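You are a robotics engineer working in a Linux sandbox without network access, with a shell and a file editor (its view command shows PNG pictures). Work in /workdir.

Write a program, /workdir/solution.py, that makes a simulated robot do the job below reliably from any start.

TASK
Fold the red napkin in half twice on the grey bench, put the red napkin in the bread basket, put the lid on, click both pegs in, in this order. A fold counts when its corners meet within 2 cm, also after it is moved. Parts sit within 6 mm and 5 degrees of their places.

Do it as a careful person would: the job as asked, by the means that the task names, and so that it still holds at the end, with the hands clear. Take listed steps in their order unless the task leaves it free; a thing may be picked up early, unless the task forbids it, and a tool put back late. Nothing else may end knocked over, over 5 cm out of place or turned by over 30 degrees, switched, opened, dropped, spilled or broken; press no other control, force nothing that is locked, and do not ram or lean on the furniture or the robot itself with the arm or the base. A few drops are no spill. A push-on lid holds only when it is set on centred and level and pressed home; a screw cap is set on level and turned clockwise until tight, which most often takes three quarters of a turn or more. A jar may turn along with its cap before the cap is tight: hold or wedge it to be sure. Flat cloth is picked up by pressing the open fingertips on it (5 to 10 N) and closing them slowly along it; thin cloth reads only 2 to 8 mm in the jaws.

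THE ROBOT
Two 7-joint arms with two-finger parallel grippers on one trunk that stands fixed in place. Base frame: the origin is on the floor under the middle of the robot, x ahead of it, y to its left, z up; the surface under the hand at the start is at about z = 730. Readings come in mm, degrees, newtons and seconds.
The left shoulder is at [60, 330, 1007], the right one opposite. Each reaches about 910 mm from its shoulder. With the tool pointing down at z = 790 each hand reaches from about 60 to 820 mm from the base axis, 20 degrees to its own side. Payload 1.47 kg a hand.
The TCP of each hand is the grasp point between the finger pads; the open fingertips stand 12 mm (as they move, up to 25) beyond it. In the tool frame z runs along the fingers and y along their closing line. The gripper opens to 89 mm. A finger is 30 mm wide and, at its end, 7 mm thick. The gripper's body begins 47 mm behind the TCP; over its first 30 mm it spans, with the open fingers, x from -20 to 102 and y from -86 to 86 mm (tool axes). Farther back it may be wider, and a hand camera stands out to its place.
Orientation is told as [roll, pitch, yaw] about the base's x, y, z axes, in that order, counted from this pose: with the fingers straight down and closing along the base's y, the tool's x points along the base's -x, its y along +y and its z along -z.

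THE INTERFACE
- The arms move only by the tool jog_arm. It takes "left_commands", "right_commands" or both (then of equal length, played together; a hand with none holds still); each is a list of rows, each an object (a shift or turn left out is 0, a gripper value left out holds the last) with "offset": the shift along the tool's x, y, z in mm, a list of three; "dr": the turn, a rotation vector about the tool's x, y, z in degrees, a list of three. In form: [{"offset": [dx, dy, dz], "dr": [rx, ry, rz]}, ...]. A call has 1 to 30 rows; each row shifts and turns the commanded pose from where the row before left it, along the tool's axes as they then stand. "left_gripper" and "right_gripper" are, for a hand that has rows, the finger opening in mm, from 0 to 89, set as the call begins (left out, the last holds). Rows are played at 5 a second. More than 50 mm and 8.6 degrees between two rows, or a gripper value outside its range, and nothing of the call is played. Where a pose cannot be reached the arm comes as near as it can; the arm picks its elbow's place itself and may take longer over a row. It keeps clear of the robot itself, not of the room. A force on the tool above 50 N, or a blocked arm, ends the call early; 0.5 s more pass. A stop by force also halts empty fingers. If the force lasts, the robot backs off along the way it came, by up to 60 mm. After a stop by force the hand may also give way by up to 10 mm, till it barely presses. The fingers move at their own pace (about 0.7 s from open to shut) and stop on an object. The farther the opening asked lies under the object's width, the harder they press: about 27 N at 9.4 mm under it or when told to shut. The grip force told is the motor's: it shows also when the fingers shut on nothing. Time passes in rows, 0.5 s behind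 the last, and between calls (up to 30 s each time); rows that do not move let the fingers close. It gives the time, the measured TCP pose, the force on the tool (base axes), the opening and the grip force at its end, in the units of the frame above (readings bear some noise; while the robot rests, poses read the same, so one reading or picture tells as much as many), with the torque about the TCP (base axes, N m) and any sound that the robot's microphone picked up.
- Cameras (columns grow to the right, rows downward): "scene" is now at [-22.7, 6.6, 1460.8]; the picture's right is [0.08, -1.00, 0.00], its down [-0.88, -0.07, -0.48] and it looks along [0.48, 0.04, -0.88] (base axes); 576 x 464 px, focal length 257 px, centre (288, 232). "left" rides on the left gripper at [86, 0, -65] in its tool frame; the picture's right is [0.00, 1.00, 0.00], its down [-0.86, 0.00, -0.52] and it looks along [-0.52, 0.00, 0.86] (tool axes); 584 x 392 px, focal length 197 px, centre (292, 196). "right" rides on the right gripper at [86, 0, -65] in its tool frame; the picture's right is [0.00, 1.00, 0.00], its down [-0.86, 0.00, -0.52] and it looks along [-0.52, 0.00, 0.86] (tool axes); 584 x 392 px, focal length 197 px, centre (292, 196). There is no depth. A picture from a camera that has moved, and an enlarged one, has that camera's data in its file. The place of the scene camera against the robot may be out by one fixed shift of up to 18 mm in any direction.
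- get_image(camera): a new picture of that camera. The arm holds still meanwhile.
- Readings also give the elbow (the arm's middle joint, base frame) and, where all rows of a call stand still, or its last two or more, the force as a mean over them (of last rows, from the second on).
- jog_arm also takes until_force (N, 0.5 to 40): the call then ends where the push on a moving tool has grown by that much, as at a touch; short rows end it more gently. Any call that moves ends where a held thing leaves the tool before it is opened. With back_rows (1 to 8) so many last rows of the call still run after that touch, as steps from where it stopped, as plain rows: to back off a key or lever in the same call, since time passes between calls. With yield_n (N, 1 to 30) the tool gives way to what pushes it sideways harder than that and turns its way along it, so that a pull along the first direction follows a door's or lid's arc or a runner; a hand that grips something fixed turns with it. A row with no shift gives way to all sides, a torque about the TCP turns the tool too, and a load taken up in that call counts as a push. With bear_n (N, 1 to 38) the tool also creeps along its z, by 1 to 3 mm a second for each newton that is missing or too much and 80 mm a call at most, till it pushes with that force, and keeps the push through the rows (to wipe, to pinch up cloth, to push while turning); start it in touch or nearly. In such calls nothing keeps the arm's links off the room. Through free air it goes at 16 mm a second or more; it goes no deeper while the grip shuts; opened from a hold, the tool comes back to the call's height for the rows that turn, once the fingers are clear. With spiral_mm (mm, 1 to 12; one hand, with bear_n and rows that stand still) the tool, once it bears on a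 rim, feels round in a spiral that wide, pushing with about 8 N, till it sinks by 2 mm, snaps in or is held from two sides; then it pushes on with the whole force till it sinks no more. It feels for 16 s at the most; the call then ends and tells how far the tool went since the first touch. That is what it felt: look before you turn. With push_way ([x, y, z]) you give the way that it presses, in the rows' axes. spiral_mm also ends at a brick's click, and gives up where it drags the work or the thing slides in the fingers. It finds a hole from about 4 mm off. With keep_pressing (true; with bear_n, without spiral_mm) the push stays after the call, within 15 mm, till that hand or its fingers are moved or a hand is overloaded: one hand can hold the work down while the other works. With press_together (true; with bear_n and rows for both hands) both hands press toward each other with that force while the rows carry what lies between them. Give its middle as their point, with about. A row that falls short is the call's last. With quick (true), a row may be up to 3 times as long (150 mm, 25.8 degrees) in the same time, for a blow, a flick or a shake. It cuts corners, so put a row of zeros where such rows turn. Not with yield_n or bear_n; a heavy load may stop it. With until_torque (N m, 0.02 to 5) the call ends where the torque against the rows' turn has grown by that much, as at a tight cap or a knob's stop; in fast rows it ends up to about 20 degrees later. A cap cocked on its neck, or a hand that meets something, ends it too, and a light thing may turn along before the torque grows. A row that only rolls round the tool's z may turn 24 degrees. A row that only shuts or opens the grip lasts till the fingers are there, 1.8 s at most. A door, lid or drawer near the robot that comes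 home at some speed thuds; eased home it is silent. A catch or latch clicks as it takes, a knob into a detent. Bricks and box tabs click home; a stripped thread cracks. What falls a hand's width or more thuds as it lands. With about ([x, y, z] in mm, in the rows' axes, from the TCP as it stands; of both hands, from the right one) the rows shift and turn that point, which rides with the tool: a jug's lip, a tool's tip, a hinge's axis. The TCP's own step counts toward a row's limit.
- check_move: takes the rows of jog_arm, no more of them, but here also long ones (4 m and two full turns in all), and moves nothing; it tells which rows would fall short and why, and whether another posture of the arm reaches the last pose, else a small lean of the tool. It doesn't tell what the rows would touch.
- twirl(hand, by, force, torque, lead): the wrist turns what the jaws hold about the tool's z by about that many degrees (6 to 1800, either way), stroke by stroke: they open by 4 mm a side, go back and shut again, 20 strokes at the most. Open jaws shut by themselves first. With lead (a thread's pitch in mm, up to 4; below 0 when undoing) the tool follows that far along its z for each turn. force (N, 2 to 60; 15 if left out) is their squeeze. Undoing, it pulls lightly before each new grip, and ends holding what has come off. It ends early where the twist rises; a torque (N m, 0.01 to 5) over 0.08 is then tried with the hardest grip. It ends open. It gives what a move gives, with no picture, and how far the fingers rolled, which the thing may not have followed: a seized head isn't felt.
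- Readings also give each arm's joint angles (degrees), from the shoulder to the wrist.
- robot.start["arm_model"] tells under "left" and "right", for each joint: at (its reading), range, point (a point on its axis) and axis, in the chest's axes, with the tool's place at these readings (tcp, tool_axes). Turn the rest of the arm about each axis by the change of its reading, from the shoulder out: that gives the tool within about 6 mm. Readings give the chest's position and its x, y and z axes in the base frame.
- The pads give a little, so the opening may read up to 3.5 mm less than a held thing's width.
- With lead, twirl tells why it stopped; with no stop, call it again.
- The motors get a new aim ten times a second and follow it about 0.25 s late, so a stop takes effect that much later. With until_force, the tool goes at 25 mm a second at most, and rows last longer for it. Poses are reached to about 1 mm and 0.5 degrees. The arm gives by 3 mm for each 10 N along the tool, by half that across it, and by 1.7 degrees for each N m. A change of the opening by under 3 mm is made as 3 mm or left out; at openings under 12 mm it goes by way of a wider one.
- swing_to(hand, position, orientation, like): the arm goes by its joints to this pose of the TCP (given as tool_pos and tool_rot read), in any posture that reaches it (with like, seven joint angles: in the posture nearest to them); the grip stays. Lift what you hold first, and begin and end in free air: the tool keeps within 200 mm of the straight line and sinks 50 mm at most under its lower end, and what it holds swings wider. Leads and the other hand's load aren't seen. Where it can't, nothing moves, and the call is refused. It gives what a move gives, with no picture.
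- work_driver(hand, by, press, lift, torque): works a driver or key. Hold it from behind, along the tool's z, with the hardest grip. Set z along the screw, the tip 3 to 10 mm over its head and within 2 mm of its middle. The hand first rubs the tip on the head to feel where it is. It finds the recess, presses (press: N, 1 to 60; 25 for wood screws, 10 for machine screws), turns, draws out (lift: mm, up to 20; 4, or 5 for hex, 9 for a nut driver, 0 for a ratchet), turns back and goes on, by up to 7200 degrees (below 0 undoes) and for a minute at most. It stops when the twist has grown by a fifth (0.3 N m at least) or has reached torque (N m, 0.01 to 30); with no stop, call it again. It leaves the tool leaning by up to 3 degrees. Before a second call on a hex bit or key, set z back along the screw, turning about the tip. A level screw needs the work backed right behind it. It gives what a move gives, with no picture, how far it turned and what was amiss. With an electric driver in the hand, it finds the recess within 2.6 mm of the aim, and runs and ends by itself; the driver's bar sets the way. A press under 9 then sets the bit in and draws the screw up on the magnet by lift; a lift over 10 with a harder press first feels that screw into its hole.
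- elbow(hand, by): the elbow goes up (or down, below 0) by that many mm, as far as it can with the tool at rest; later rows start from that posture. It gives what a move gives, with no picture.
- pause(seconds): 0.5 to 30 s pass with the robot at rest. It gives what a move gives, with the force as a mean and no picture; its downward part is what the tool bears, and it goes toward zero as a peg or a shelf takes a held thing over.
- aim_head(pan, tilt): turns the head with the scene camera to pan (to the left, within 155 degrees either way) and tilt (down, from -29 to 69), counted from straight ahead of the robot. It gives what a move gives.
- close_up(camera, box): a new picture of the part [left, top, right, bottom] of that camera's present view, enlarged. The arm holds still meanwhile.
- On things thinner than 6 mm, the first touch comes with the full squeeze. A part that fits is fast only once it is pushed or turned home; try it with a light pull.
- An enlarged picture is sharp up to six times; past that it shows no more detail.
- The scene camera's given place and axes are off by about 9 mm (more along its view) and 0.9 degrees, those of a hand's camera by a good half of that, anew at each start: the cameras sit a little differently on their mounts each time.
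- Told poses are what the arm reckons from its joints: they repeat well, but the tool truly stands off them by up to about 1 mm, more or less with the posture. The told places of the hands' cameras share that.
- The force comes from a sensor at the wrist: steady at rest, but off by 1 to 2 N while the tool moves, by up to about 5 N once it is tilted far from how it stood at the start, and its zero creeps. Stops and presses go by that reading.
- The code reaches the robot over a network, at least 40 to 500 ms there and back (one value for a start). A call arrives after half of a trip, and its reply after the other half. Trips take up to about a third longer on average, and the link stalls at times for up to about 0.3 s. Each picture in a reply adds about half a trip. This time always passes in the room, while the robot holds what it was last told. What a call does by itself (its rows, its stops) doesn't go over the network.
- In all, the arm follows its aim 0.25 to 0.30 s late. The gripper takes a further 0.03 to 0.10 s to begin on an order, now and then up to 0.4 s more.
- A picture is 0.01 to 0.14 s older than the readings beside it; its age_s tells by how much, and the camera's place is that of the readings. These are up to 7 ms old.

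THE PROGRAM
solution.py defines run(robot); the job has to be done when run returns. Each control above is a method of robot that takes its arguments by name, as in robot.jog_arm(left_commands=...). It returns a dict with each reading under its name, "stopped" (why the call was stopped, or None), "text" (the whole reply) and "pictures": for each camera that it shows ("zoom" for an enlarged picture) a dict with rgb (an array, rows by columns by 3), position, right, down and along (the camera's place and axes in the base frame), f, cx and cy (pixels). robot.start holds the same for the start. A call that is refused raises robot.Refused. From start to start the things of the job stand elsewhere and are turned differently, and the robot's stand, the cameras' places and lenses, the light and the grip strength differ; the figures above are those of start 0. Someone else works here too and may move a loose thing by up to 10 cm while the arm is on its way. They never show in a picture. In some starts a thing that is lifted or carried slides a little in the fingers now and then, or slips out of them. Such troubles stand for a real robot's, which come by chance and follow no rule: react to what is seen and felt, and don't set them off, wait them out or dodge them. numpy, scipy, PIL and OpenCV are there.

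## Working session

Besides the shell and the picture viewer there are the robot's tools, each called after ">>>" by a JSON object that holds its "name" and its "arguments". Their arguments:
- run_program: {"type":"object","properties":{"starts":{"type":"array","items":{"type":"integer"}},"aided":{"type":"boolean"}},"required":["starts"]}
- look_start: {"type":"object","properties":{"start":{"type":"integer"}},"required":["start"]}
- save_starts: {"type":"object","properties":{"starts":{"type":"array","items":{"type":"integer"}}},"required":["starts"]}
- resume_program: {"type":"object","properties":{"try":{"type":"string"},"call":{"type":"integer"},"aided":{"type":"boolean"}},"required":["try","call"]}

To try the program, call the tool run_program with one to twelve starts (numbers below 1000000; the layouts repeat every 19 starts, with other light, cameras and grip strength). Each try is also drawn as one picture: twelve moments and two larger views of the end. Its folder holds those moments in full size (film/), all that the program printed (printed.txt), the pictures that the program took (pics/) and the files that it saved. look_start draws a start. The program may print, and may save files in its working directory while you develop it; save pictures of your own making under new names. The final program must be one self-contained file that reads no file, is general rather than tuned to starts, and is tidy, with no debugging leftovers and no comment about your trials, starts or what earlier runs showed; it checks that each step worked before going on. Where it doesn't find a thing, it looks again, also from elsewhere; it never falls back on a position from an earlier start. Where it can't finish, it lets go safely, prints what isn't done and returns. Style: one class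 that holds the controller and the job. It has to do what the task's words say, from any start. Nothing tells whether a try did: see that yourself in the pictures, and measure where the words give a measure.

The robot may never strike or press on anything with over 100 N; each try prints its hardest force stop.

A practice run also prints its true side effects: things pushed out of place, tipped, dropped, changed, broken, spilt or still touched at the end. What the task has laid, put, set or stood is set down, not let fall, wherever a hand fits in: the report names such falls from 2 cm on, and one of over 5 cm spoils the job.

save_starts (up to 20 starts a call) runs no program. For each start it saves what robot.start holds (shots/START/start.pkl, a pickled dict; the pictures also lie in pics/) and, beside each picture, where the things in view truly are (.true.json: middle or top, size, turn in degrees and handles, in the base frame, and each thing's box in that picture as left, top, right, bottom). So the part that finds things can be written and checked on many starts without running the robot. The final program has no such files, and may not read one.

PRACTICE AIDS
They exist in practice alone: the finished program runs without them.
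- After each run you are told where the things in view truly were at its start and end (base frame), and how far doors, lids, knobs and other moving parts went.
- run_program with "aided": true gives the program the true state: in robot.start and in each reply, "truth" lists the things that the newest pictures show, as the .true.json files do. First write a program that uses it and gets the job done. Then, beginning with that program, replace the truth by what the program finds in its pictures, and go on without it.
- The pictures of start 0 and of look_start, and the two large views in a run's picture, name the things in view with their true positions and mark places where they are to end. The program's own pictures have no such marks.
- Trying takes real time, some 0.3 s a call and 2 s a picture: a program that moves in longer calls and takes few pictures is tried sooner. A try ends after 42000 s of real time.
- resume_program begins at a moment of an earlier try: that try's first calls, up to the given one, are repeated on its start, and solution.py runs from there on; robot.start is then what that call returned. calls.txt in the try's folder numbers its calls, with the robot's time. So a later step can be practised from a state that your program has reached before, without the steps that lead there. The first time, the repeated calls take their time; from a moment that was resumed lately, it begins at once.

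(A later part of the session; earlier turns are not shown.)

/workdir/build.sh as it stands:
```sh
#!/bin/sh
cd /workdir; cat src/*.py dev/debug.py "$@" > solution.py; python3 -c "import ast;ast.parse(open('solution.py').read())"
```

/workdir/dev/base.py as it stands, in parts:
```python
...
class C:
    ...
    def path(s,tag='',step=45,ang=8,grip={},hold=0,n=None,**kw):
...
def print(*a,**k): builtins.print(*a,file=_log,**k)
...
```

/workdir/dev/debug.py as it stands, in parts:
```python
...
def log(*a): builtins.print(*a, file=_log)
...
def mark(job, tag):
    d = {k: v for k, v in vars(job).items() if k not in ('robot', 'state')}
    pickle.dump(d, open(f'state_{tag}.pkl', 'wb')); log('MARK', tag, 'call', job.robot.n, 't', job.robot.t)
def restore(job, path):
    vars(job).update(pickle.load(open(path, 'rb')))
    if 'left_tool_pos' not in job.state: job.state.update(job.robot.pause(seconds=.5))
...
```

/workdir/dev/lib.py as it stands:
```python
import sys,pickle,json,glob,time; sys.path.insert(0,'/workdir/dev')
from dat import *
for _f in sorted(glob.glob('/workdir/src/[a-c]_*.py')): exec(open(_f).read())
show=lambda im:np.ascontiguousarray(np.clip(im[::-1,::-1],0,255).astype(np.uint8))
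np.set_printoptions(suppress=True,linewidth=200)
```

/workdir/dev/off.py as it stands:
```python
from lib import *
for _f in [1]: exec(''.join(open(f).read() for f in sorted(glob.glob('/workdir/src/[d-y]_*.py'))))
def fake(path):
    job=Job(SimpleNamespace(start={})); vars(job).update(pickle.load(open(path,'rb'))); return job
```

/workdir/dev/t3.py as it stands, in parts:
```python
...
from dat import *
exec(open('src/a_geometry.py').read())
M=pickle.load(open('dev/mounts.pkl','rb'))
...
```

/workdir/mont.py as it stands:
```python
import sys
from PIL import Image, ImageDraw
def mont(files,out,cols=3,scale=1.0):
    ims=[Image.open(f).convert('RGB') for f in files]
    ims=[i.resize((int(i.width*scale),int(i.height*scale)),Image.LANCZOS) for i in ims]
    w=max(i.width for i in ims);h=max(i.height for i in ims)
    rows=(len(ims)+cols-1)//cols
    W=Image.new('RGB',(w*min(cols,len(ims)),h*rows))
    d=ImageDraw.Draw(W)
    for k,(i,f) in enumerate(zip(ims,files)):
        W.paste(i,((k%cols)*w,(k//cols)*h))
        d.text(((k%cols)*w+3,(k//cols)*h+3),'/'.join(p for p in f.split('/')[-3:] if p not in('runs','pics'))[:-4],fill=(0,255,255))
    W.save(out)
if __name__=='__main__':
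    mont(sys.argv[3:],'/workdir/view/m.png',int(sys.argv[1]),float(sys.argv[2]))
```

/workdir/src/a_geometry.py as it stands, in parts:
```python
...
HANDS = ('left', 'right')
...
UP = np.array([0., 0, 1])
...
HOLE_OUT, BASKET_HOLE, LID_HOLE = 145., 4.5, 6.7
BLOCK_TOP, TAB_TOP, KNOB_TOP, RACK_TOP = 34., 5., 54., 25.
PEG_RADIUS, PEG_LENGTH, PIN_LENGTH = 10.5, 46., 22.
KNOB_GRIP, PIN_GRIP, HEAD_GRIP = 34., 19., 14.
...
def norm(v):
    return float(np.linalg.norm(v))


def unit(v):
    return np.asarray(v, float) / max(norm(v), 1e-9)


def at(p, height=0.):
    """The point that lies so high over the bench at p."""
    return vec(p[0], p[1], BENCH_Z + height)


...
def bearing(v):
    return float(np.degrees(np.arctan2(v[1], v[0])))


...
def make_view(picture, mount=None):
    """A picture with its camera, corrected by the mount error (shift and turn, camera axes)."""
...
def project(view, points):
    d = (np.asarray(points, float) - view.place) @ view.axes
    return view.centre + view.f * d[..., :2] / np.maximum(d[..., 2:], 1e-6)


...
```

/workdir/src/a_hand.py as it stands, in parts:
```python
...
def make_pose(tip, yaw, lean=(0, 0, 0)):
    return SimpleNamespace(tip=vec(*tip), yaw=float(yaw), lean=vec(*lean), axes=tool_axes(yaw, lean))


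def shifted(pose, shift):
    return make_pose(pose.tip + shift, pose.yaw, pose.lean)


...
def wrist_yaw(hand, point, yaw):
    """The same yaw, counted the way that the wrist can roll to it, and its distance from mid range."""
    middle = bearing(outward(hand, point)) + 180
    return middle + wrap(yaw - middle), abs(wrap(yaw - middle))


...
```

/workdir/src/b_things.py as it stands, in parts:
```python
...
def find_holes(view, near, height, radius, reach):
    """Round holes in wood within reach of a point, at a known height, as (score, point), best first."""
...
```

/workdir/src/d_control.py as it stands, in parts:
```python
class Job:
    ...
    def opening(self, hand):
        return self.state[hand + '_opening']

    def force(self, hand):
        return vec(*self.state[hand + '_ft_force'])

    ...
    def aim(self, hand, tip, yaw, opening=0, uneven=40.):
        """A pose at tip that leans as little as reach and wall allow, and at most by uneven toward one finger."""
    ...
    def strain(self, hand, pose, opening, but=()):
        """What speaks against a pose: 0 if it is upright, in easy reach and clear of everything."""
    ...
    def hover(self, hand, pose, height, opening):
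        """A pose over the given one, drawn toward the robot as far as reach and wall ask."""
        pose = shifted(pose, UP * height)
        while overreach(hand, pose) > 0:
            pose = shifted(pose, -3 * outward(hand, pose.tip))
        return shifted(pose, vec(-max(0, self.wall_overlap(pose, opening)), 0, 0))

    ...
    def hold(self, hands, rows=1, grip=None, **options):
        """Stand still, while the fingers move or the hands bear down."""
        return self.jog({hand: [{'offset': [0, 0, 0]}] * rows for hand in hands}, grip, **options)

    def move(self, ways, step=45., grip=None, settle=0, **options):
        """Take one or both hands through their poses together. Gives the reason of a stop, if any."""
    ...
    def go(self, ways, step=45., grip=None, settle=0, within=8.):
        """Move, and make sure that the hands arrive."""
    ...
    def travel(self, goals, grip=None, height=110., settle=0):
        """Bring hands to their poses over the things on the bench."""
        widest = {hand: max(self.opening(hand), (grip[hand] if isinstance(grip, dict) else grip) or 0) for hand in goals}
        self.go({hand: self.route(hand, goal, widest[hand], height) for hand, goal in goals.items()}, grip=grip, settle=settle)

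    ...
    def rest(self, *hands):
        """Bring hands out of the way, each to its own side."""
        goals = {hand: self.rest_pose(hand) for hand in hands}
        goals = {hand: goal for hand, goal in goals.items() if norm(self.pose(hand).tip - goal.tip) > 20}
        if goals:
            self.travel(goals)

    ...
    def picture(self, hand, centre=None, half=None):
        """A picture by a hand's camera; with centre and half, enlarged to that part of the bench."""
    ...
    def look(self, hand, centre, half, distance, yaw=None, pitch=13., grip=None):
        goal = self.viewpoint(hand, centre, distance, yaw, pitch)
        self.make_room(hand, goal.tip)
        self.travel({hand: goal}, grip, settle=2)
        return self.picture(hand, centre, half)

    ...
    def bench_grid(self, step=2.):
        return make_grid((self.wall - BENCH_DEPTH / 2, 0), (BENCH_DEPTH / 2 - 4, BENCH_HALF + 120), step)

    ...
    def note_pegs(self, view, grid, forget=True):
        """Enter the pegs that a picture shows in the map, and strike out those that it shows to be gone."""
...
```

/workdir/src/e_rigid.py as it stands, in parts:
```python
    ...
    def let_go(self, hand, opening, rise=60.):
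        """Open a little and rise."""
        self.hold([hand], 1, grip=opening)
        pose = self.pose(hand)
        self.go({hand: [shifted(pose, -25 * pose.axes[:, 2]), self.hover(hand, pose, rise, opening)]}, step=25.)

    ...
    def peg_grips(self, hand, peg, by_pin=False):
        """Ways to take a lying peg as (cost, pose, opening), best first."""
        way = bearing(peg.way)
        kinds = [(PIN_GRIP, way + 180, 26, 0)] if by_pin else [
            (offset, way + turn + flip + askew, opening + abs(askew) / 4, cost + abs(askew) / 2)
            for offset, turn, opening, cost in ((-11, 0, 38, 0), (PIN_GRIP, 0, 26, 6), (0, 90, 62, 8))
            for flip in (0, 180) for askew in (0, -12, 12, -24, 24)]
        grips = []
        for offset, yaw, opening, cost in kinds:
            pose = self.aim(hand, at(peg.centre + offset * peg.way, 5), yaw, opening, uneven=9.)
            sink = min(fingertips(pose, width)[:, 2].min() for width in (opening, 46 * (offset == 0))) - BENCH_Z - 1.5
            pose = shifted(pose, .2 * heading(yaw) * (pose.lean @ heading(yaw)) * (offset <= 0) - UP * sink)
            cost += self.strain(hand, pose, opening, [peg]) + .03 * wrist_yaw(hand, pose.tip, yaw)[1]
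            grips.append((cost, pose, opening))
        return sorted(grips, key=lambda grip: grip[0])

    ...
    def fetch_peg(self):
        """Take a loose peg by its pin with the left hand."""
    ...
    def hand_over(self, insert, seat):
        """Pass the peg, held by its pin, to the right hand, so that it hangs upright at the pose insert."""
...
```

```bash
cd /workdir; grep -v "picture\|^#.*clos" runs/030_start26/log.txt | cut -c1-200 | tail -95
```

```text
#3 121.1 r17.0 main/straighten jog_ right=12
      r [ 381.5 -329.8 1080.6] y90 l[0. 0.] F[-0.7, -0.1, 0.0] o49.7/0 J[-38, -34, 26, 121, 14, 90, 74]
#4 123.1 r7.8 main/straighten swin hand=right position=[380.0, -330.0, 1105.0] orientation=[0, 0, 160] like=[5, -10, 0, 120, 0, 70, 0]
      r [ 380.5 -329.  1080.2] y160 l[-0.  0.] F[-0.3, 0.1, -0.3] o49.7/0 J[-11, -30, 8, 122, 4, 88, 16]
[namespace(centre=array([791.8, 420.9, 740.5]), way=array([-0.3,  1. ,  0. ]), whole=np.True_), namespace(centre=array([606.6, 454.9, 740.5]), way=array([-0.4, -0.9,  0. ]), whole=np.True_)]
#5 126.6 r13.4 fetch_peg/examine/look/travel jog_ left=13 leftG=40.0
      l [693.8 334.8 850.4] y-90 l[ 0. -0.] F[0.2, 0.1, 0.1] o39.6/0 J[0, 37, -1, 80, 1, 63, 89]
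#7 132.8 r23.3 fetch_peg/move_peg/take_peg/travel jog_ left=22 leftG=32.0
      l [776.5 449.5 764. ] y126 l[ 24. -18.] F[0.5, -0.8, 0.7] o31.7/0 J[-41, 58, 36, 81, -9, 31, -71]
#8 134.5 r7.9 main/fetch_peg/move_peg/take_peg jog_ left=5 until_force=8
      l [786.6 442.  741.5] y126 l[ 24. -17.] F[0.2, -0.8, 1.1] o31.7/0 J[-39, 61, 35, 78, -10, 31, -71]
#9 135.8 r5.7 fetch_peg/move_peg/take_peg/hold jog_ left=1 leftG=0.0
      l [786.3 441.8 741.3] y126 l[ 24. -18.] F[0.5, -1.0, 1.0] o0.0/23 J[-39, 61, 35, 78, -10, 31, -71]
#10 137.2 r6.3 main/fetch_peg/move_peg/take_peg jog_ left=3
      l [758.7 442.2 776.7] y126 l[ 24. -18.] F[0.2, -1.1, 1.1] o0.0/23 J[-44, 53, 38, 88, -8, 30, -70]
RETRY the peg was missed
#11 142.2 r20.1 main/rest/travel jog_ left=22 right=22
      l [ 400.1  440.3 1010.5] y-90 l[-0.  0.] F[0.2, 0.3, -0.2] o0.0/23 J[-55, -28, 30, 128, 14, 77, 59]
      r [ 400.8 -440.6 1009.7] y90 l[ 0. -0.] F[-0.6, 0.0, 0.2] o49.7/0 J[-29, -24, 9, 129, 4, 75, 68]
#12 144.7 r9.9 main/look/travel jog_ left=9
      l [ 560.8  336.4 1103.4] y-90 l[-0. 13.] F[-0.6, -0.1, 0.0] o0.0/22 J[-48, 13, 64, 82, -24, 95, 104]
#14 147.8 r12.2 main/look/travel jog_ left=11
      l [ 538.9   48.1 1102.6] y-90 l[ 0. 13.] F[-0.9, 0.0, 0.2] o0.0/23 J[11, 38, 56, 46, -42, 116, 136]
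#16 151.9 r14.3 fetch_peg/examine/look/travel jog_ left=14 leftG=40.0
      l [606.5 369.5 850.3] y-90 l[-0.  0.] F[-0.3, 0.0, -0.2] o40.0/0 J[-55, 36, 60, 104, -35, 62, 109]
#18 154.1 r8.0 fetch_peg/move_peg/take_peg/travel jog_ left=6 leftG=38.0
      l [611.5 464.8 758.1] y-114 l[0. 0.] F[0.0, 0.1, 0.4] o36.7/0 J[-58, 48, 54, 102, -46, 55, 81]
#19 155.8 r6.8 main/fetch_peg/move_peg/take_peg jog_ left=5 until_force=8
      l [610.6 465.7 732. ] y-114 l[0. 0.] F[-0.1, 0.3, 0.1] o36.7/0 J[-57, 51, 52, 102, -49, 53, 83]
#20 156.8 r3.9 fetch_peg/move_peg/take_peg/hold jog_ left=1 leftG=0.0
      l [610.4 466.3 731.9] y-114 l[0. 0.] F[-0.2, 0.3, 0.1] o20.9/28 J[-57, 51, 52, 102, -49, 53, 83]
#21 157.9 r4.8 main/fetch_peg/move_peg/take_peg jog_ left=2
      l [609.7 466.7 766.7] y-114 l[0. 0.] F[-0.1, 0.0, 0.1] o20.9/28 J[-59, 47, 54, 102, -46, 56, 81]
#22 164.3 r27.9 main/fetch_peg/move_peg/travel jog_ left=28
      l [530.1 230.7 745.3] y45 l[-0. -0.] F[-0.2, 0.1, -0.5] o20.9/28 J[-57, 64, 78, 120, -72, 68, -78]
#23 165.6 r6.5 fetch_peg/move_peg/set_down/travel jog_ left=3
      l [530.  230.9 746.4] y45 l[-0. -0.] F[0.2, 0.2, -0.3] o20.9/28 J[-57, 64, 78, 120, -72, 68, -78]
#24 167.5 r9.7 main/fetch_peg/move_peg/set_down jog_ left=5 until_force=3.0
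      l [529.6 232.3 732. ] y45 l[-0. -0.] F[-0.1, 0.5, 0.4] o20.9/28 J[-57, 65, 76, 120, -74, 66, -78]
      > stopped in row 5 (left hand): the force on the tool changed by as much as was asked; the commanded pose now lies on the row's line, as far along as the tool got
#25 168.6 r4.4 fetch_peg/move_peg/let_go/hold jog_ left=1 leftG=38.0
      l [529.6 232.3 732. ] y45 l[-0. -0.] F[0.1, 0.4, 0.0] o38.5/0 J[-57, 65, 76, 120, -74, 66, -78]
#26 170.2 r6.3 main/fetch_peg/move_peg/let_go jog_ left=4
      l [529.  231.8 791.8] y45 l[-0. -0.] F[0.0, -0.1, 0.0] o38.5/0 J[-60, 61, 84, 120, -67, 71, -80]
#27 176.9 r25.5 fetch_peg/examine/look/travel jog_ left=30 leftG=40.0
      l [536.8 156.5 850.9] y-98 l[0. 0.] F[-0.4, 0.0, 0.5] o38.5/0 J[-35, 24, 60, 115, -26, 55, 121]
#28 178.3 r5.0 fetch_peg/examine/look/travel jog_ left=4 leftG=40.0
      l [536.8 153.5 851.9] y-90 l[0. 0.] F[0.1, 0.1, 0.2] o38.5/0 J[-33, 24, 58, 115, -25, 55, 128]
#30 181.2 r9.1 main/fetch_peg/take_peg/travel jog_ left=9 leftG=26.0
      l [552.9 248.6 756.8] y-135 l[-0. -0.] F[-0.2, -0.1, -0.1] o26.3/0 J[-43, 37, 55, 119, -43, 46, 83]
#31 182.9 r5.4 main/fetch_peg/take_peg jog_ left=5 until_force=8
      l [553.5 249.9 730.9] y-136 l[-0. -0.] F[0.1, 0.2, 0.0] o26.3/0 J[-40, 40, 51, 119, -46, 44, 84]
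#32 183.9 r3.6 main/fetch_peg/take_peg/hold jog_ left=1 leftG=0.0
      l [554.  249.5 731.2] y-136 l[ 0. -0.] F[-0.2, -0.3, 0.2] o7.9/28 J[-40, 39, 51, 119, -46, 44, 85]
#33 185.0 r4.0 main/fetch_peg/take_peg jog_ left=2
      l [553.2 249.7 766.4] y-136 l[ 0. -0.] F[0.1, 0.5, -0.1] o7.9/28 J[-43, 35, 56, 119, -41, 46, 82]
MARK e call 33 t 185.0
#34 189.5 r17.7 main/hand_over/travel jog_ left=15 right=15 leftG=0.0 rightG=40.0
      l [522.8  79.4 804.7] y-90 l[  0. -45.] F[2.4, 0.2, -0.1] o7.6/28 J[-54, 52, 69, 129, -8, 23, 100]
      r [519.2  22.8 873.2] y180 l[ 0. 45.] F[-0.9, 0.3, 0.1] o39.6/0 J[3, 18, 24, 119, 59, 39, -20]
#35 190.6 r4.9 main/hand_over jog_ left=2 right=2
      l [523.7  79.5 805. ] y-90 l[  0. -45.] F[2.8, 0.4, -0.3] o7.6/28 J[-54, 53, 69, 129, -8, 23, 100]
      r [519.5  49.9 847.6] y180 l[ 0. 45.] F[-0.5, 0.1, 0.5] o39.6/0 J[5, 23, 26, 117, 60, 34, -21]
#36 192.1 r6.2 main/hand_over jog_ right=4 until_force=6
      r [520.7  66.6 830.2] y180 l[-0. 45.] F[-0.6, 0.2, 0.3] o39.6/0 J[7, 27, 26, 115, 61, 32, -23]
#37 193.2 r5.0 main/hand_over/hold jog_ right=1 rightG=0.0
      r [520.9  66.5 830.7] y180 l[-0. 45.] F[-0.9, 0.6, 1.1] o20.9/28 J[7, 27, 26, 115, 61, 32, -23]
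#38 194.5 r5.2 main/hand_over/hold jog_ left=1 leftG=40.0
      l [523.7  79.5 804.7] y-90 l[  0. -45.] F[2.6, 0.6, -0.2] o39.2/0 J[-54, 53, 69, 129, -8, 23, 100]
#39 196.1 r7.1 main/hand_over jog_ left=5
      l [522.4 121.6 848. ] y-90 l[  0. -45.] F[2.4, 0.7, -0.1] o39.6/0 J[-66, 50, 78, 130, -7, 32, 99]
MARK f call 41 t 196.1
#42 199.3 r14.1 main/rest/travel jog_ left=11
      l [ 400.6  439.8 1011.4] y-90 l[-0. -0.] F[-0.1, -0.2, 0.0] o39.2/0 J[-130, 42, 130, 126, -31, 85, 102]
#43 203.2 r19.2 main/travel jog_ right=15
      r [ 493.8 -426.2  811.2] y-122 l[ 0. -0.] F[-0.3, 0.0, 0.0] o20.9/28 J[-15, 6, 2, 133, 0, 40, -70]
MARK g call 44 t 203.2
#45 205.1 r8.6 main jog_ right=9 until_force=6
      r [ 494.2 -426.1  796.5] y-122 l[ 0. -0.] F[-0.5, -0.3, 0.2] o20.9/28 J[-14, 8, 2, 133, -1, 38, -70]
      > stopped in row 6 (right hand): the force on the tool changed by as much as was asked; the commanded pose now lies on the row's line, as far along as the tool got
#47 222.8 r103.8 main/hold jog_ right=3 bear_n=15 spiral_mm=4
      r [ 493.2 -430.5  787.1] y-122 l[ 1. -0.] F[2.5, -4.0, 7.8] o20.9/28 J[-15, 9, 2, 134, -1, 35, -71]
      > the right tool went since the first touch: [-1.9, -3.6, -4.0]
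#49 225.2 r13.8 main/hold jog_ right=8 bear_n=36
      r [ 493.7 -429.9  770.1] y-121 l[1. 0.] F[-7.8, -2.4, 34.9] o20.9/28 J[-16, 12, 2, 134, 0, 33, -72]
#51 227.3 r12.7 main/let_go/hold jog_ right=1 rightG=36.0
      r [ 493.9 -429.1  771.3] y-121 l[1. 0.] F[-0.7, -0.4, -1.2] o35.6/0 J[-15, 12, 2, 134, 0, 33, -72]
#52 228.6 r5.5 main/let_go jog_ right=3
      r [ 489.2 -426.6  810.7] y-121 l[ 0. -0.] F[-0.1, 0.6, 0.1] o35.6/0 J[-15, 6, 2, 134, 0, 40, -71]
#53 229.4 r2.9 main/let_go jog_ right=1
      r [ 494.5 -428.8  831.6] y-121 l[1. 0.] F[-0.1, 0.1, -0.1] o35.6/0 J[-15, 4, 2, 132, 1, 43, -72]
#54 234.7 r19.2 main/look/travel jog_ right=23
      r [ 496.2 -337.8  874.9] y90 l[0. 0.] F[-0.4, 0.4, -0.2] o35.6/0 J[-8, -2, 6, 130, 1, 51, 89]
#56 237.1 r9.4 main/rest/travel jog_ right=7
      r [ 399.7 -439.5 1009.7] y90 l[-0. -0.] F[-0.1, 0.5, -0.3] o35.6/0 J[-14, -24, -3, 129, -2, 75, 74]
```

View /workdir/runs/030_start26/film.png

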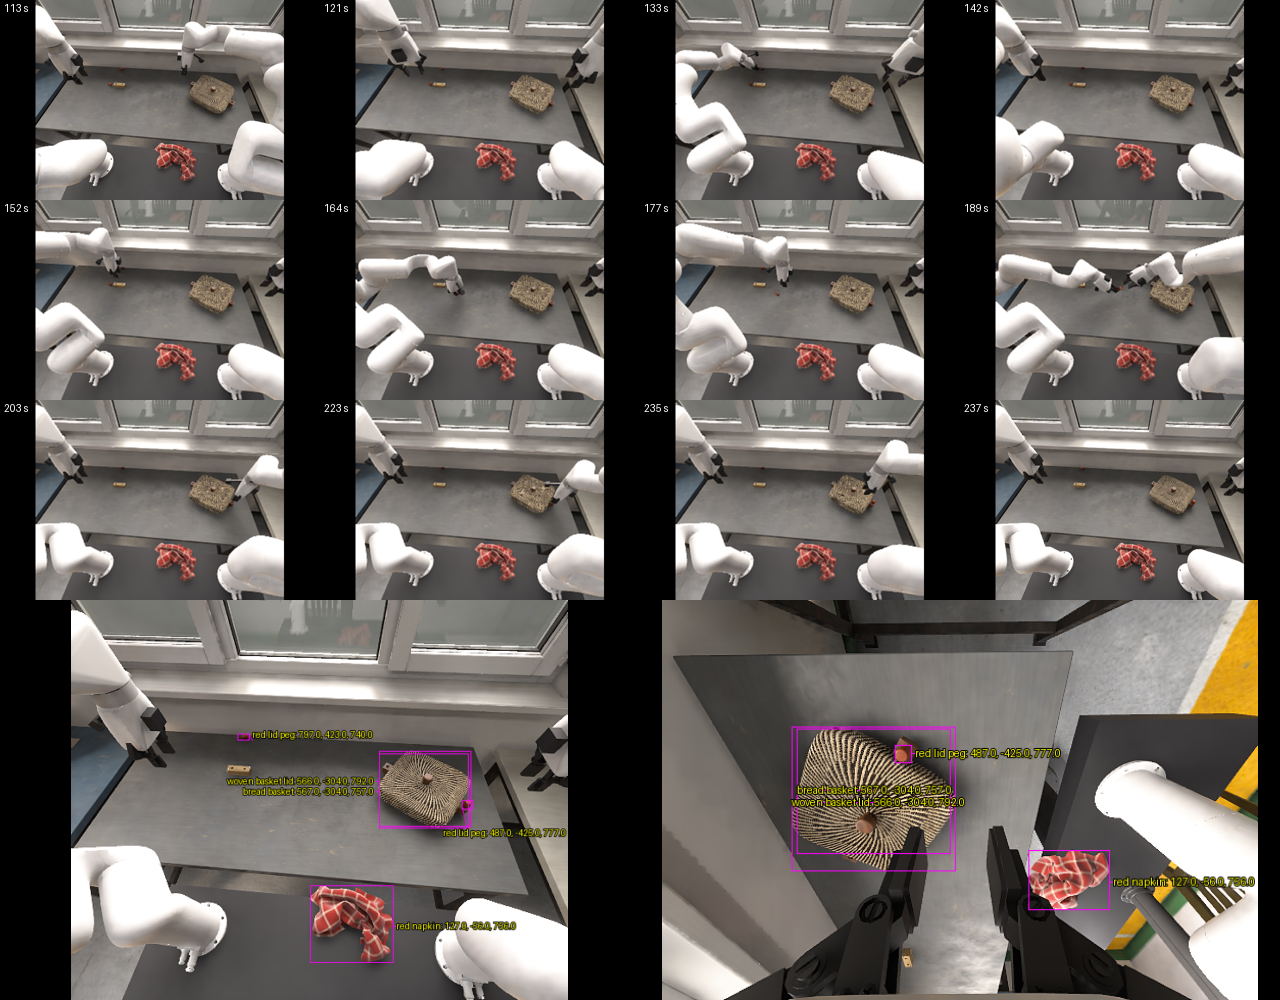

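```bash
cd /workdir; ls runs/030_start26/pics/*.png | tail -9; python3 mont.py 3 0.9 $(ls runs/030_start26/pics/*zoom.png | tail -7); sed -n '/#45/,/#52/p' runs/030_start26/log.txt | cut -c1-300
```

```text
runs/030_start26/pics/102_zoom.png
runs/030_start26/pics/116_zoom.png
runs/030_start26/pics/128_zoom.png
runs/030_start26/pics/129_zoom.png
runs/030_start26/pics/133_zoom.png
runs/030_start26/pics/135_zoom.png
runs/030_start26/pics/138_zoom.png
runs/030_start26/pics/140_zoom.png
runs/030_start26/pics/146_zoom.png
#45 205.1 r8.6 main jog_ right=9 until_force=6
      r [ 494.2 -426.1  796.5] y-122 l[ 0. -0.] F[-0.5, -0.3, 0.2] o20.9/28 J[-14, 8, 2, 133, -1, 38, -70]
      > stopped in row 6 (right hand): the force on the tool changed by as much as was asked; the commanded pose now lies on the row's line, as far along as the tool got
#46 205.1 r1.4 main/picture clos camera=right box=[208, 141, 377, 254]
#47 222.8 r103.8 main/hold jog_ right=3 bear_n=15 spiral_mm=4
      r [ 493.2 -430.5  787.1] y-122 l[ 1. -0.] F[2.5, -4.0, 7.8] o20.9/28 J[-15, 9, 2, 134, -1, 35, -71]
      > the right tool went since the first touch: [-1.9, -3.6, -4.0]
#48 222.8 r1.8 main/picture clos camera=right box=[199, 138, 380, 259]
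#49 225.2 r13.8 main/hold jog_ right=8 bear_n=36
      r [ 493.7 -429.9  770.1] y-121 l[1. 0.] F[-7.8, -2.4, 34.9] o20.9/28 J[-16, 12, 2, 134, 0, 33, -72]
#50 225.2 r1.4 main/picture clos camera=right box=[193, 148, 387, 279]
#51 227.3 r12.7 main/let_go/hold jog_ right=1 rightG=36.0
      r [ 493.9 -429.1  771.3] y-121 l[1. 0.] F[-0.7, -0.4, -1.2] o35.6/0 J[-15, 12, 2, 134, 0, 33, -72]
#52 228.6 r5.5 main/let_go jog_ right=3
```

View /workdir/view/m.png

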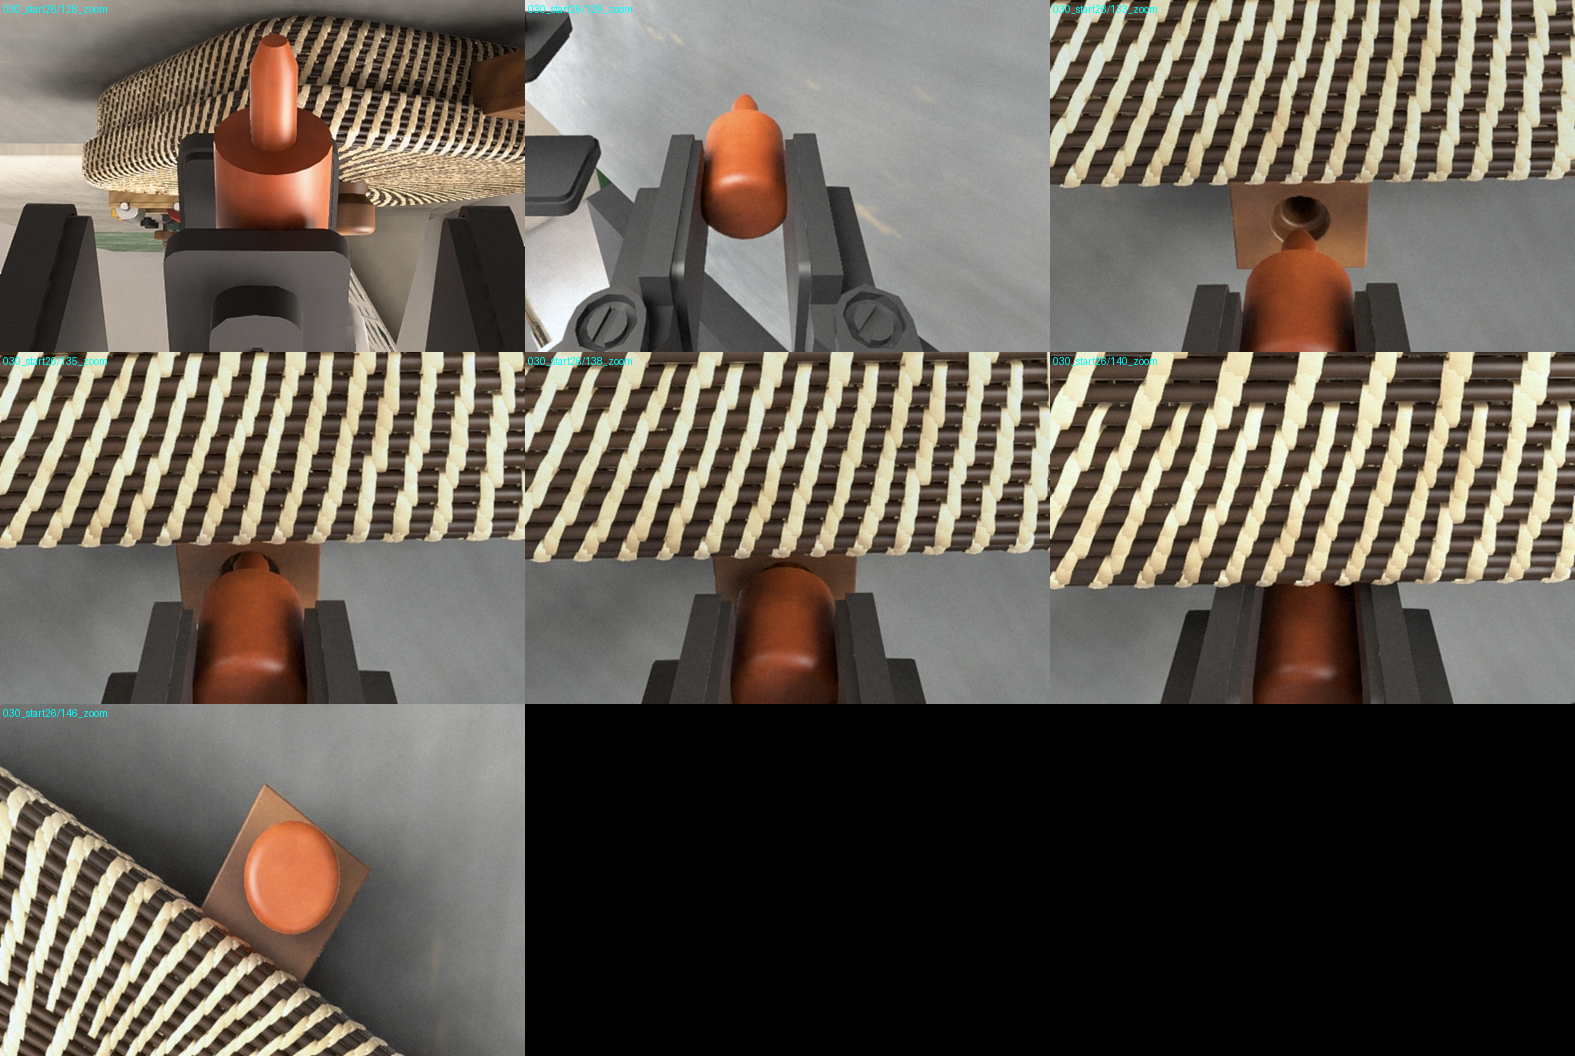

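```bash
cd /workdir; tail -15 runs/030_start26/calls.txt | cut -c1-110; python3 - <<'E'
p='src/e_rigid.py'; s=open(p).read()
s=s.replace("""            cost += self.strain(hand, pose, opening, [peg]) + .03 * wrist_yaw(hand, pose.tip, yaw)[1]
""","""            cost += self.strain(hand, pose, opening, [peg]) + .03 * wrist_yaw(hand, pose.tip, yaw)[1]
            cost += 4 * max(0, norm(pose.lean) - 6) * (offset > 0)
""")
s+='''
    def peg_pose(self, hole, depth):
        """The right hand's pose with its tip so far under the top of a seated peg, and that top."""
        out, seat = unit(at(hole) - self.basket.centre), at(hole, PEG_TOP)
        poses = [self.aim('right', seat - UP * depth + 3 * out, bearing(way), 36) for way in (out, -out)]
        return min(poses, key=lambda pose: self.strain('right', pose, 36, [self.basket, self.lid])), seat

    def stand_peg(self, index):
        """Stand a peg in one of the holes, through the lid's tab."""
        hole = self.basket.holes[index]
        insert, seat = self.peg_pose(hole, HEAD_GRIP)
        if not self.holding('right'):
            self.fetch_peg()
            self.hand_over(insert, seat)
        view = self.look('right', hole, 35, 180, yaw=insert.yaw, pitch=0.)
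        found = find_holes(view, hole, BLOCK_TOP, BASKET_HOLE, 25)
        if not found:
            raise RuntimeError('the hole for the peg is not seen')
        self.basket.holes[index] = found[0][1]
        insert = shifted(insert, found[0][1] - hole)
        self.travel({'right': shifted(insert, UP * 32)}, height=115.)
        if not self.holding('right'):
            raise RuntimeError('the peg slipped out')
        self.move({'right': shifted(insert, UP * 4)}, step=4., until_force=5)
        if self.pose('right').tip[2] - insert.tip[2] > 12:
            self.hold(['right'], 3, bear_n=12, spiral_mm=5)
        pose = self.pose('right')
        if pose.tip[2] - insert.tip[2] > 12:
            self.go({'right': shifted(pose, UP * 30)}, step=15.)
            raise RuntimeError('the peg does not enter its hole')
        self.let_go('right', 40, 30.)

    def press_peg(self, index):
        """Press a standing peg home with closed fingers. Tells whether it clicked or sits at its full depth."""
        pose, _ = self.peg_pose(self.basket.holes[index], 0)
        self.travel({'right': shifted(pose, UP * 24)}, grip=0, height=PEG_TOP + 24, settle=2)
        clicked = False
        for force in (20, 38):
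            self.move({'right': shifted(pose, -UP * 16)}, step=3., until_force=force)
            clicked |= 'click' in self.state['text']
            self.go({'right': shifted(pose, UP * 14)}, step=10.)
        self.move({'right': shifted(pose, -UP * 6)}, step=2., until_force=2)
        proud = self.pose('right').tip[2] - pose.tip[2]
        self.go({'right': self.hover('right', pose, 50, 0)})
        return clicked, proud
'''
open(p,'w').write(s)
p='src/a_geometry.py'; s=open(p).read()
s=s.replace('PEG_RADIUS, PEG_LENGTH, PIN_LENGTH = 10.5, 46., 22.','PEG_RADIUS, PEG_LENGTH, PEG_TOP = 10.5, 46., 63.')
open(p,'w').write(s)
p='src/d_control.py'; s=open(p).read()
s=s.replace('''    def force(self, hand):''','''    def holding(self, hand):
        return self.opening(hand) > 1 and self.state[hand + '_finger_force'] > 10

    def force(self, hand):''')
open(p,'w').write(s)
E
grep -n PIN_LENGTH src/*.py
cat > dev/r4.py <<'E'
def main(job):
    restore(job, '../030_start26/state_g.pkl')
    job.state.update(job.robot.elbow(hand='left', by=300))
    log(job.state['left_elbow'])
    for k in (0, 1):
        for _ in range(3):
            try:
                job.stand_peg(k); log('PRESS', job.press_peg(k)); mark(job, 'h%d' % k); break
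            except RuntimeError as e:
                log('RETRY', e); job.rest(*HANDS); job.pegs = []
                for y in (400, 100): job.note_pegs(job.look('left', at((560, y)), 400, 480), job.bench_grid(), False)
    job.rest(*HANDS)
E
./build.sh dev/r4.py; python3 - <<'E'
import sys; sys.path.insert(0,'/workdir/dev')
from off import *
job=fake('/workdir/runs/028_start26/state_d.pkl')
for peg in job.pegs[:1]:
    for c,p,o in job.peg_grips('left',peg)[:5]: print(round(c),p.tip.round(),round(p.yaw),p.lean.round(),o)
E
```

```text
104 199.3 s jog_arm
105 203.2 s jog_arm
106 203.3 s close_up
107 205.1 s jog_arm
108 205.2 s close_up
109 222.8 s jog_arm
110 222.9 s close_up
111 225.2 s jog_arm
112 225.3 s close_up
113 227.3 s jog_arm
114 228.6 s jog_arm
115 229.4 s jog_arm
116 234.7 s jog_arm
117 234.8 s close_up
118 237.1 s jog_arm
49 [796. 420. 737.] 351 [20.  1.  0.] 68.0
111 [795. 407. 738.] 105 [ 12. -12.   0.] 38.0
112 [795. 407. 738.] 285 [ 12. -12.   0.] 38.0
113 [795. 410. 735.] 273 [ 9. -2.  0.] 41.0
113 [795. 410. 735.] 93 [ 9. -2.  0.] 41.0
```

>>> {"name": "resume_program", "arguments": {"try": "030_start26", "call": 106, "aided": true}}

```text
start 26: the program ran to its end; ended at 273 s after 37 calls; force stops 0; side effects: bread peg1 on the floor; bread napkin is still touched; picture: runs/031_start26/film.png
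truly, at the start (base frame, mm): red napkin middle [433.0, 115.0, 750.0], its own corners [[538.0, 172.0, 735.0], [468.0, 65.0, 731.0], [461.0, 59.0, 758.0], [303.0, 229.0, 731.0]], 31% lying open; grey bench top [525.0, 140.0, 730.0], turned -90.0 degrees; bread basket top [569.0, -302.0, 734.0], turned -31.0 degrees; bread basket middle [569.0, -302.0, 757.0], turned -31.0 degrees; woven basket lid middle [417.0, 485.0, 757.0], turned 6.0 degrees; red lid peg middle [606.0, 457.0, 740.0], turned 66.0 degrees; red lid peg middle [790.0, 425.0, 740.0], turned -79.0 degrees
truly, at the end (base frame, mm): red napkin middle [127.0, -56.0, 756.0], its own corners [[114.0, -67.0, 741.0], [187.0, 32.0, 666.0], [206.0, -73.0, 720.0], [76.0, -83.0, 745.0]], 23% lying open; grey bench top [525.0, 140.0, 730.0], turned -90.0 degrees; bread basket middle [569.0, -301.0, 757.0], turned -31.0 degrees; woven basket lid middle [569.0, -302.0, 792.0], turned -31.0 degrees; red lid peg middle [493.0, -425.0, 781.0], turned 117.0 degrees; red lid peg middle [710.0, 1034.0, 11.0], turned 63.0 degrees
```

```bash
cd /workdir; cat > lg.sh <<'E'
#!/bin/bash
# compact log: lg.sh DIR [from-pattern]
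grep -v "^#[0-9]* [0-9.]* r[0-9.]* [a-z_/]* \(clos\|get_\)" $1/log.txt | sed 's/ J\[.*//; s/; the commanded pose.*//; s/stopped in row/row/; s/the force on the tool changed by as much as was asked/touch/; s/ r[0-9]*\.[0-9] / /; s/main\///; s/jog_ //; s/l\[ *-\?0\. *-\?0\.\] //' | tr -s ' ' | awk '/^ /{printf "%s", $0; next}{printf "\n%s", $0}' | cut -c1-${2:-230}
E
chmod +x lg.sh; ./lg.sh runs/031_start26
```

```text
#1 204.7 main elbo hand=left by=300 l [ 400.8 439.5 1011.1] y-90 F[0.3, 0.3, 0.1] o40.3/0 > left hand out of reach, approached as far as the arm can: row 1
[-18.1, 362.0, 1293.1]
#2 206.6 stand_peg/look/travel right=6 r [ 450.7 -497.8 854.5] y-121 F[-0.2, -0.1, 0.1] o20.5/28
#4 208.4 stand_peg/travel right=4 r [ 493.5 -429.6 810.7] y-121 F[-0.1, -0.1, 0.0] o20.5/28
#5 210.2 stand_peg right=7 until_force=5 r [ 493.6 -429.3 796.9] y-121 F[-0.6, 0.3, 1.0] o20.5/29 > row 6 (right hand): touch
#6 216.2 stand_peg/hold right=3 bear_n=12 spiral_mm=5 r [ 491.3 -430.6 789.6] y-121 l[0. 1.] F[0.5, 0.4, 0.6] o20.5/28 > the right tool went since the first touch: [-2.8, -1.3, -7.0] > row 3 (right hand): it sank and bears again, 
#7 217.2 stand_peg/let_go/hold right=1 rightG=40.0 r [ 491.2 -430.6 789.5] y-121 l[0. 1.] F[0.1, 0.0, 0.1] o39.6/0
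#8 218.3 stand_peg/let_go right=2 r [ 490.6 -431. 819.8] y-121 l[0. 1.] F[-0.4, 0.2, 0.0] o39.6/0
#9 220.4 press_peg/travel right=5 rightG=0.0 r [ 493.8 -429.7 817.1] y-121 F[-0.1, -0.1, 0.3] o0.0/23
#10 223.3 press_peg right=14 until_force=20 r [ 499.2 -431.5 802.8] y-121 l[ 1. -0.] F[0.3, -0.2, 5.0] o0.0/22 > row 12 (right hand): touch
#11 224.3 press_peg right=1 r [ 492.2 -429. 803.7] y-121 F[-0.2, 0.4, 0.2] o0.0/22
#12 227.1 press_peg right=9 until_force=38 r [ 501.9 -436.1 803. ] y-121 l[ 1. -0.] F[0.5, 1.3, 9.5] o0.0/22 > row 9 (right hand): touch
#13 228.1 press_peg right=2 r [ 492. -431.6 803.7] y-121 F[2.3, -1.2, 4.1] o0.0/23
#14 229.2 press_peg right=9 until_force=2 r [ 491.1 -430.8 803.8] y-121 F[0.0, -0.1, 0.6] o0.0/23 > row 2 (right hand): touch
#15 230.1 press_peg right=1 r [ 491.5 -429.4 842.6] y-121 F[-0.1, 0.1, 0.2] o0.0/22
PRESS (False, np.float64(10.800380770460151))
MARK h0 call 15 t 230.1
#16 233.1 fetch_peg/examine/look/travel left=12 leftG=40.0 l [693.8 333.6 850.3] y-90 F[0.2, -0.2, 0.2] o40.3/0
#18 236.7 fetch_peg/move_peg/take_peg/travel left=10 leftG=32.0 l [781.3 441.6 764.5] y-43 l[21. -7.] F[0.1, -1.0, 1.0] o32.4/0
#19 238.4 stand_peg/fetch_peg/move_peg/take_peg left=5 until_force=8 l [788.6 437.6 740.2] y-43 l[21. -7.] F[0.0, -1.0, 1.0] o32.4/0
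#20 239.7 fetch_peg/move_peg/take_peg/hold left=1 leftG=0.0 l [788.5 438.3 740. ] y-43 l[21. -7.] F[-0.3, -1.1, 1.0] o0.0/20 > heard: thud
#21 240.9 stand_peg/fetch_peg/move_peg/take_peg left=2 l [776.7 437.7 774.6] y-43 l[21. -7.] F[-0.1, -0.9, 1.0] o0.0/21
RETRY the peg was missed
#22 245.9 rest/travel left=22 right=22 l [ 399.7 439.9 1010.2] y-90 F[0.4, 0.1, 0.0] o0.0/21 r [ 400.1 -440.1 1010.3] y90 F[0.4, 0.5, -0.3] o0.0/23
#23 248.4 look/travel left=9 l [ 560.8 336.5 1103. ] y-90 l[ 0. 13.] F[-0.6, -0.3, 0.1] o0.0/21
#25 251.5 look/travel left=11 l [ 538.7 48.1 1104. ] y-90 l[ 0. 13.] F[-0.8, -0.4, 0.3] o0.0/20
RETRY no loose peg is seen
#27 254.8 rest/travel left=12 l [ 400. 440.6 1009.8] y-90 F[0.4, 0.0, 0.1] o0.0/20
#28 257.3 look/travel left=9 l [ 560.7 335.4 1102.7] y-90 l[-0. 13.] F[-1.0, 0.0, 0.2] o0.0/20
#30 260.4 look/travel left=11 l [ 538.6 48.1 1101.9] y-90 l[ 0. 13.] F[-0.7, 0.1, 0.2] o0.0/20
RETRY no loose peg is seen
#32 263.8 rest/travel left=12 l [ 401.8 441.2 1008.9] y-90 F[0.0, -0.2, -0.1] o0.0/20
#33 266.3 look/travel left=9 l [ 561. 335.4 1103.2] y-90 l[-0. 13.] F[-0.7, -0.1, 0.3] o0.0/20
#35 269.3 look/travel left=11 l [ 539.3 48.5 1102.8] y-90 l[ 0. 13.] F[-0.8, -0.1, 0.2] o0.0/20
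#37 272.6 rest/travel left=12 l [ 399.9 440.8 1011. ] y-90 F[0.2, -0.3, -0.3] o0.0/20
```

```bash
cd /workdir; ls runs/031_start26/film runs/031_start26/pics/*.png; sed -n '/^#6 /,/^#8 /p;/^#10 /,/^#13 /p' runs/031_start26/log.txt | cut -c1-400; cat shots/7/pics/000_scene.true.json | head -c 2500
```

```text
runs/031_start26/pics/134_zoom.png
runs/031_start26/pics/137_zoom.png
runs/031_start26/pics/153_zoom.png
runs/031_start26/pics/161_zoom.png
runs/031_start26/pics/163_zoom.png
runs/031_start26/pics/167_zoom.png
runs/031_start26/pics/169_zoom.png
runs/031_start26/pics/172_zoom.png
runs/031_start26/pics/175_zoom.png

runs/031_start26/film:
00_113s.png
01_121s.png
02_142s.png
03_152s.png
04_164s.png
05_177s.png
06_203s.png
07_216s.png
08_228s.png
09_241s.png
10_269s.png
11_273s.png
#6 216.2 r35.4 main/stand_peg/hold jog_ right=3 bear_n=12 spiral_mm=5
      r [ 491.3 -430.6  789.6] y-121 l[0. 1.] F[0.5, 0.4, 0.6] o20.5/28 J[-15, 9, 2, 134, 0, 37, -72]
      > the right tool went since the first touch: [-2.8, -1.3, -7.0]
      > stopped in row 3 (right hand): it sank and bears again, or is held from two sides; the commanded pose is now the measured one
#7 217.2 r5.2 main/stand_peg/let_go/hold jog_ right=1 rightG=40.0
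      r [ 491.2 -430.6  789.5] y-121 l[0. 1.] F[0.1, 0.0, 0.1] o39.6/0 J[-15, 9, 2, 134, 0, 37, -72]
#8 218.3 r4.1 main/stand_peg/let_go jog_ right=2
#10 223.3 r16.3 main/press_peg jog_ right=14 until_force=20
      r [ 499.2 -431.5  802.8] y-121 l[ 1. -0.] F[0.3, -0.2, 5.0] o0.0/22 J[-15, 8, 2, 132, 0, 39, -72]
      > stopped in row 12 (right hand): the force on the tool changed by as much as was asked; the commanded pose now lies on the row's line, as far along as the tool got
#11 224.3 r5.6 main/press_peg jog_ right=1
      r [ 492.2 -429.   803.7] y-121 l[-0. -0.] F[-0.2, 0.4, 0.2] o0.0/22 J[-14, 8, 2, 133, -1, 40, -71]
#12 227.1 r15.4 main/press_peg jog_ right=9 until_force=38
      r [ 501.9 -436.1  803. ] y-121 l[ 1. -0.] F[0.5, 1.3, 9.5] o0.0/22 J[-15, 9, 2, 132, 0, 39, -72]
      > stopped in row 9 (right hand): the force on the tool changed by as much as was asked; the commanded pose now lies on the row's line, as far along as the tool got
#13 228.1 r7.2 main/press_peg jog_ right=2
{"time_s": 0.0, "things": [{"name": "red napkin", "centre": [433.0, 115.0, 750.0], "corners": [[294.0, 95.0, 733.0], [463.0, 30.0, 741.0], [538.0, 172.0, 735.0], [303.0, 229.0, 731.0]], "top_z": 794.0, "own_corners": [[538.0, 172.0, 735.0], [468.0, 65.0, 731.0], [461.0, 59.0, 758.0], [303.0, 229.0, 731.0]], "lies_open": 0.31, "box": [226, 218, 297, 292]}, {"name": "grey bench", "top": [525.0, 140.0, 730.0], "size": [1380.0, 580.0], "yaw": -90.0}, {"name": "bread basket", "top": [569.0, -302.0, 734.0], "size": [220.0, 220.0], "yaw": -31.0}, {"name": "bread basket", "centre": [569.0, -302.0, 757.0], "size": [244.0, 314.0, 54.0], "yaw": -31.0, "tilt": 0, "foot_top_z": [730.0, 784.0], "box": [350, 179, 444, 259]}, {"name": "woven basket lid", "centre": [417.0, 485.0, 757.0], "size": [257.0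, 318.0, 54.0], "yaw": 6.0, "tilt": 0, "foot_top_z": [730.0, 784.0], "box": [103, 214, 205, 286]}, {"name": "red lid peg", "centre": [606.0, 457.0, 740.0], "size": [21.0, 21.0, 46.0], "yaw": 66.0, "tilt": 90, "foot_top_z": [730.0, 751.0], "box": [173, 199, 185, 206]}, {"name": "red lid peg", "centre": [790.0, 425.0, 740.0], "size": [21.0, 21.0, 46.0], "yaw": -79.0, "tilt": 90, "foot_top_z": [730.0, 751.0], "box": [195, 167, 207, 172]}]}
```

View /workdir/runs/031_start26/film.png

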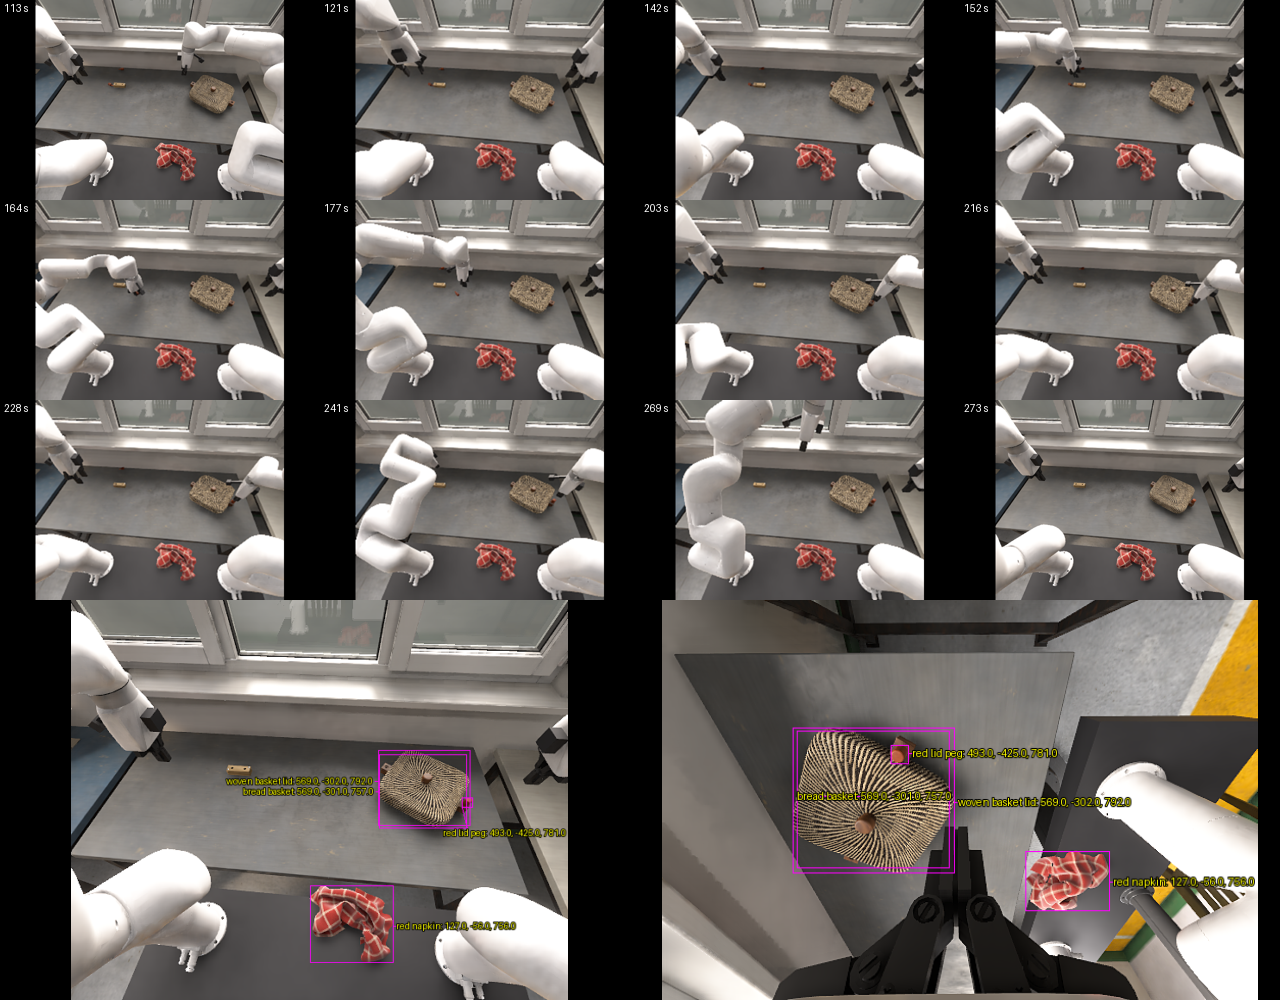

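```bash
cd /workdir; cat > dev/r5.py <<'E'
def scene_zoom(job, p, half=26):
    v = make_view(job.robot.start['pictures']['scene']) if 'scene' in job.robot.start.get('pictures', {}) else None
    v = make_view(job.robot.get_image(camera='scene')['pictures']['scene']) if not hasattr(job, 'sv') else job.sv
    job.sv = v; u = project(v, p)
    job.robot.close_up(camera='scene', box=[int(u[0] - half * 1.3), int(u[1] - half), int(u[0] + half * 1.3), int(u[1] + half)])
def main(job):
    restore(job, '../031_start26/state_h0.pkl')
    hole = job.basket.holes[0]; log(hole)
    pose, _ = job.peg_pose(hole, 0)
    job.go({'left': make_pose((400, 100, 900), 270)})
    job.go({'left': make_pose((330, -230, 830), 250, (25, -40, 0))}, within=40, settle=2)
    def shots():
        job.picture('left', hole, 70); log([(t['name'][-6:], t['centre'], t['tilt']) for t in job.robot.truth if 'tilt' in t])
    shots()
    job.move({'right': shifted(pose, -UP * 6)}, step=2., until_force=2)
    for f in (6, 12, 20, 30, 38):
        job.hold(['right'], 6, bear_n=f, keep_pressing=True); shots()
    job.move({'right': shifted(job.pose('right'), -UP * 2.5)}, settle=3); shots()
    job.go({'right': shifted(pose, UP * 40)}); shots()
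E
./build.sh dev/r5.py
```

```text
(no output)
```

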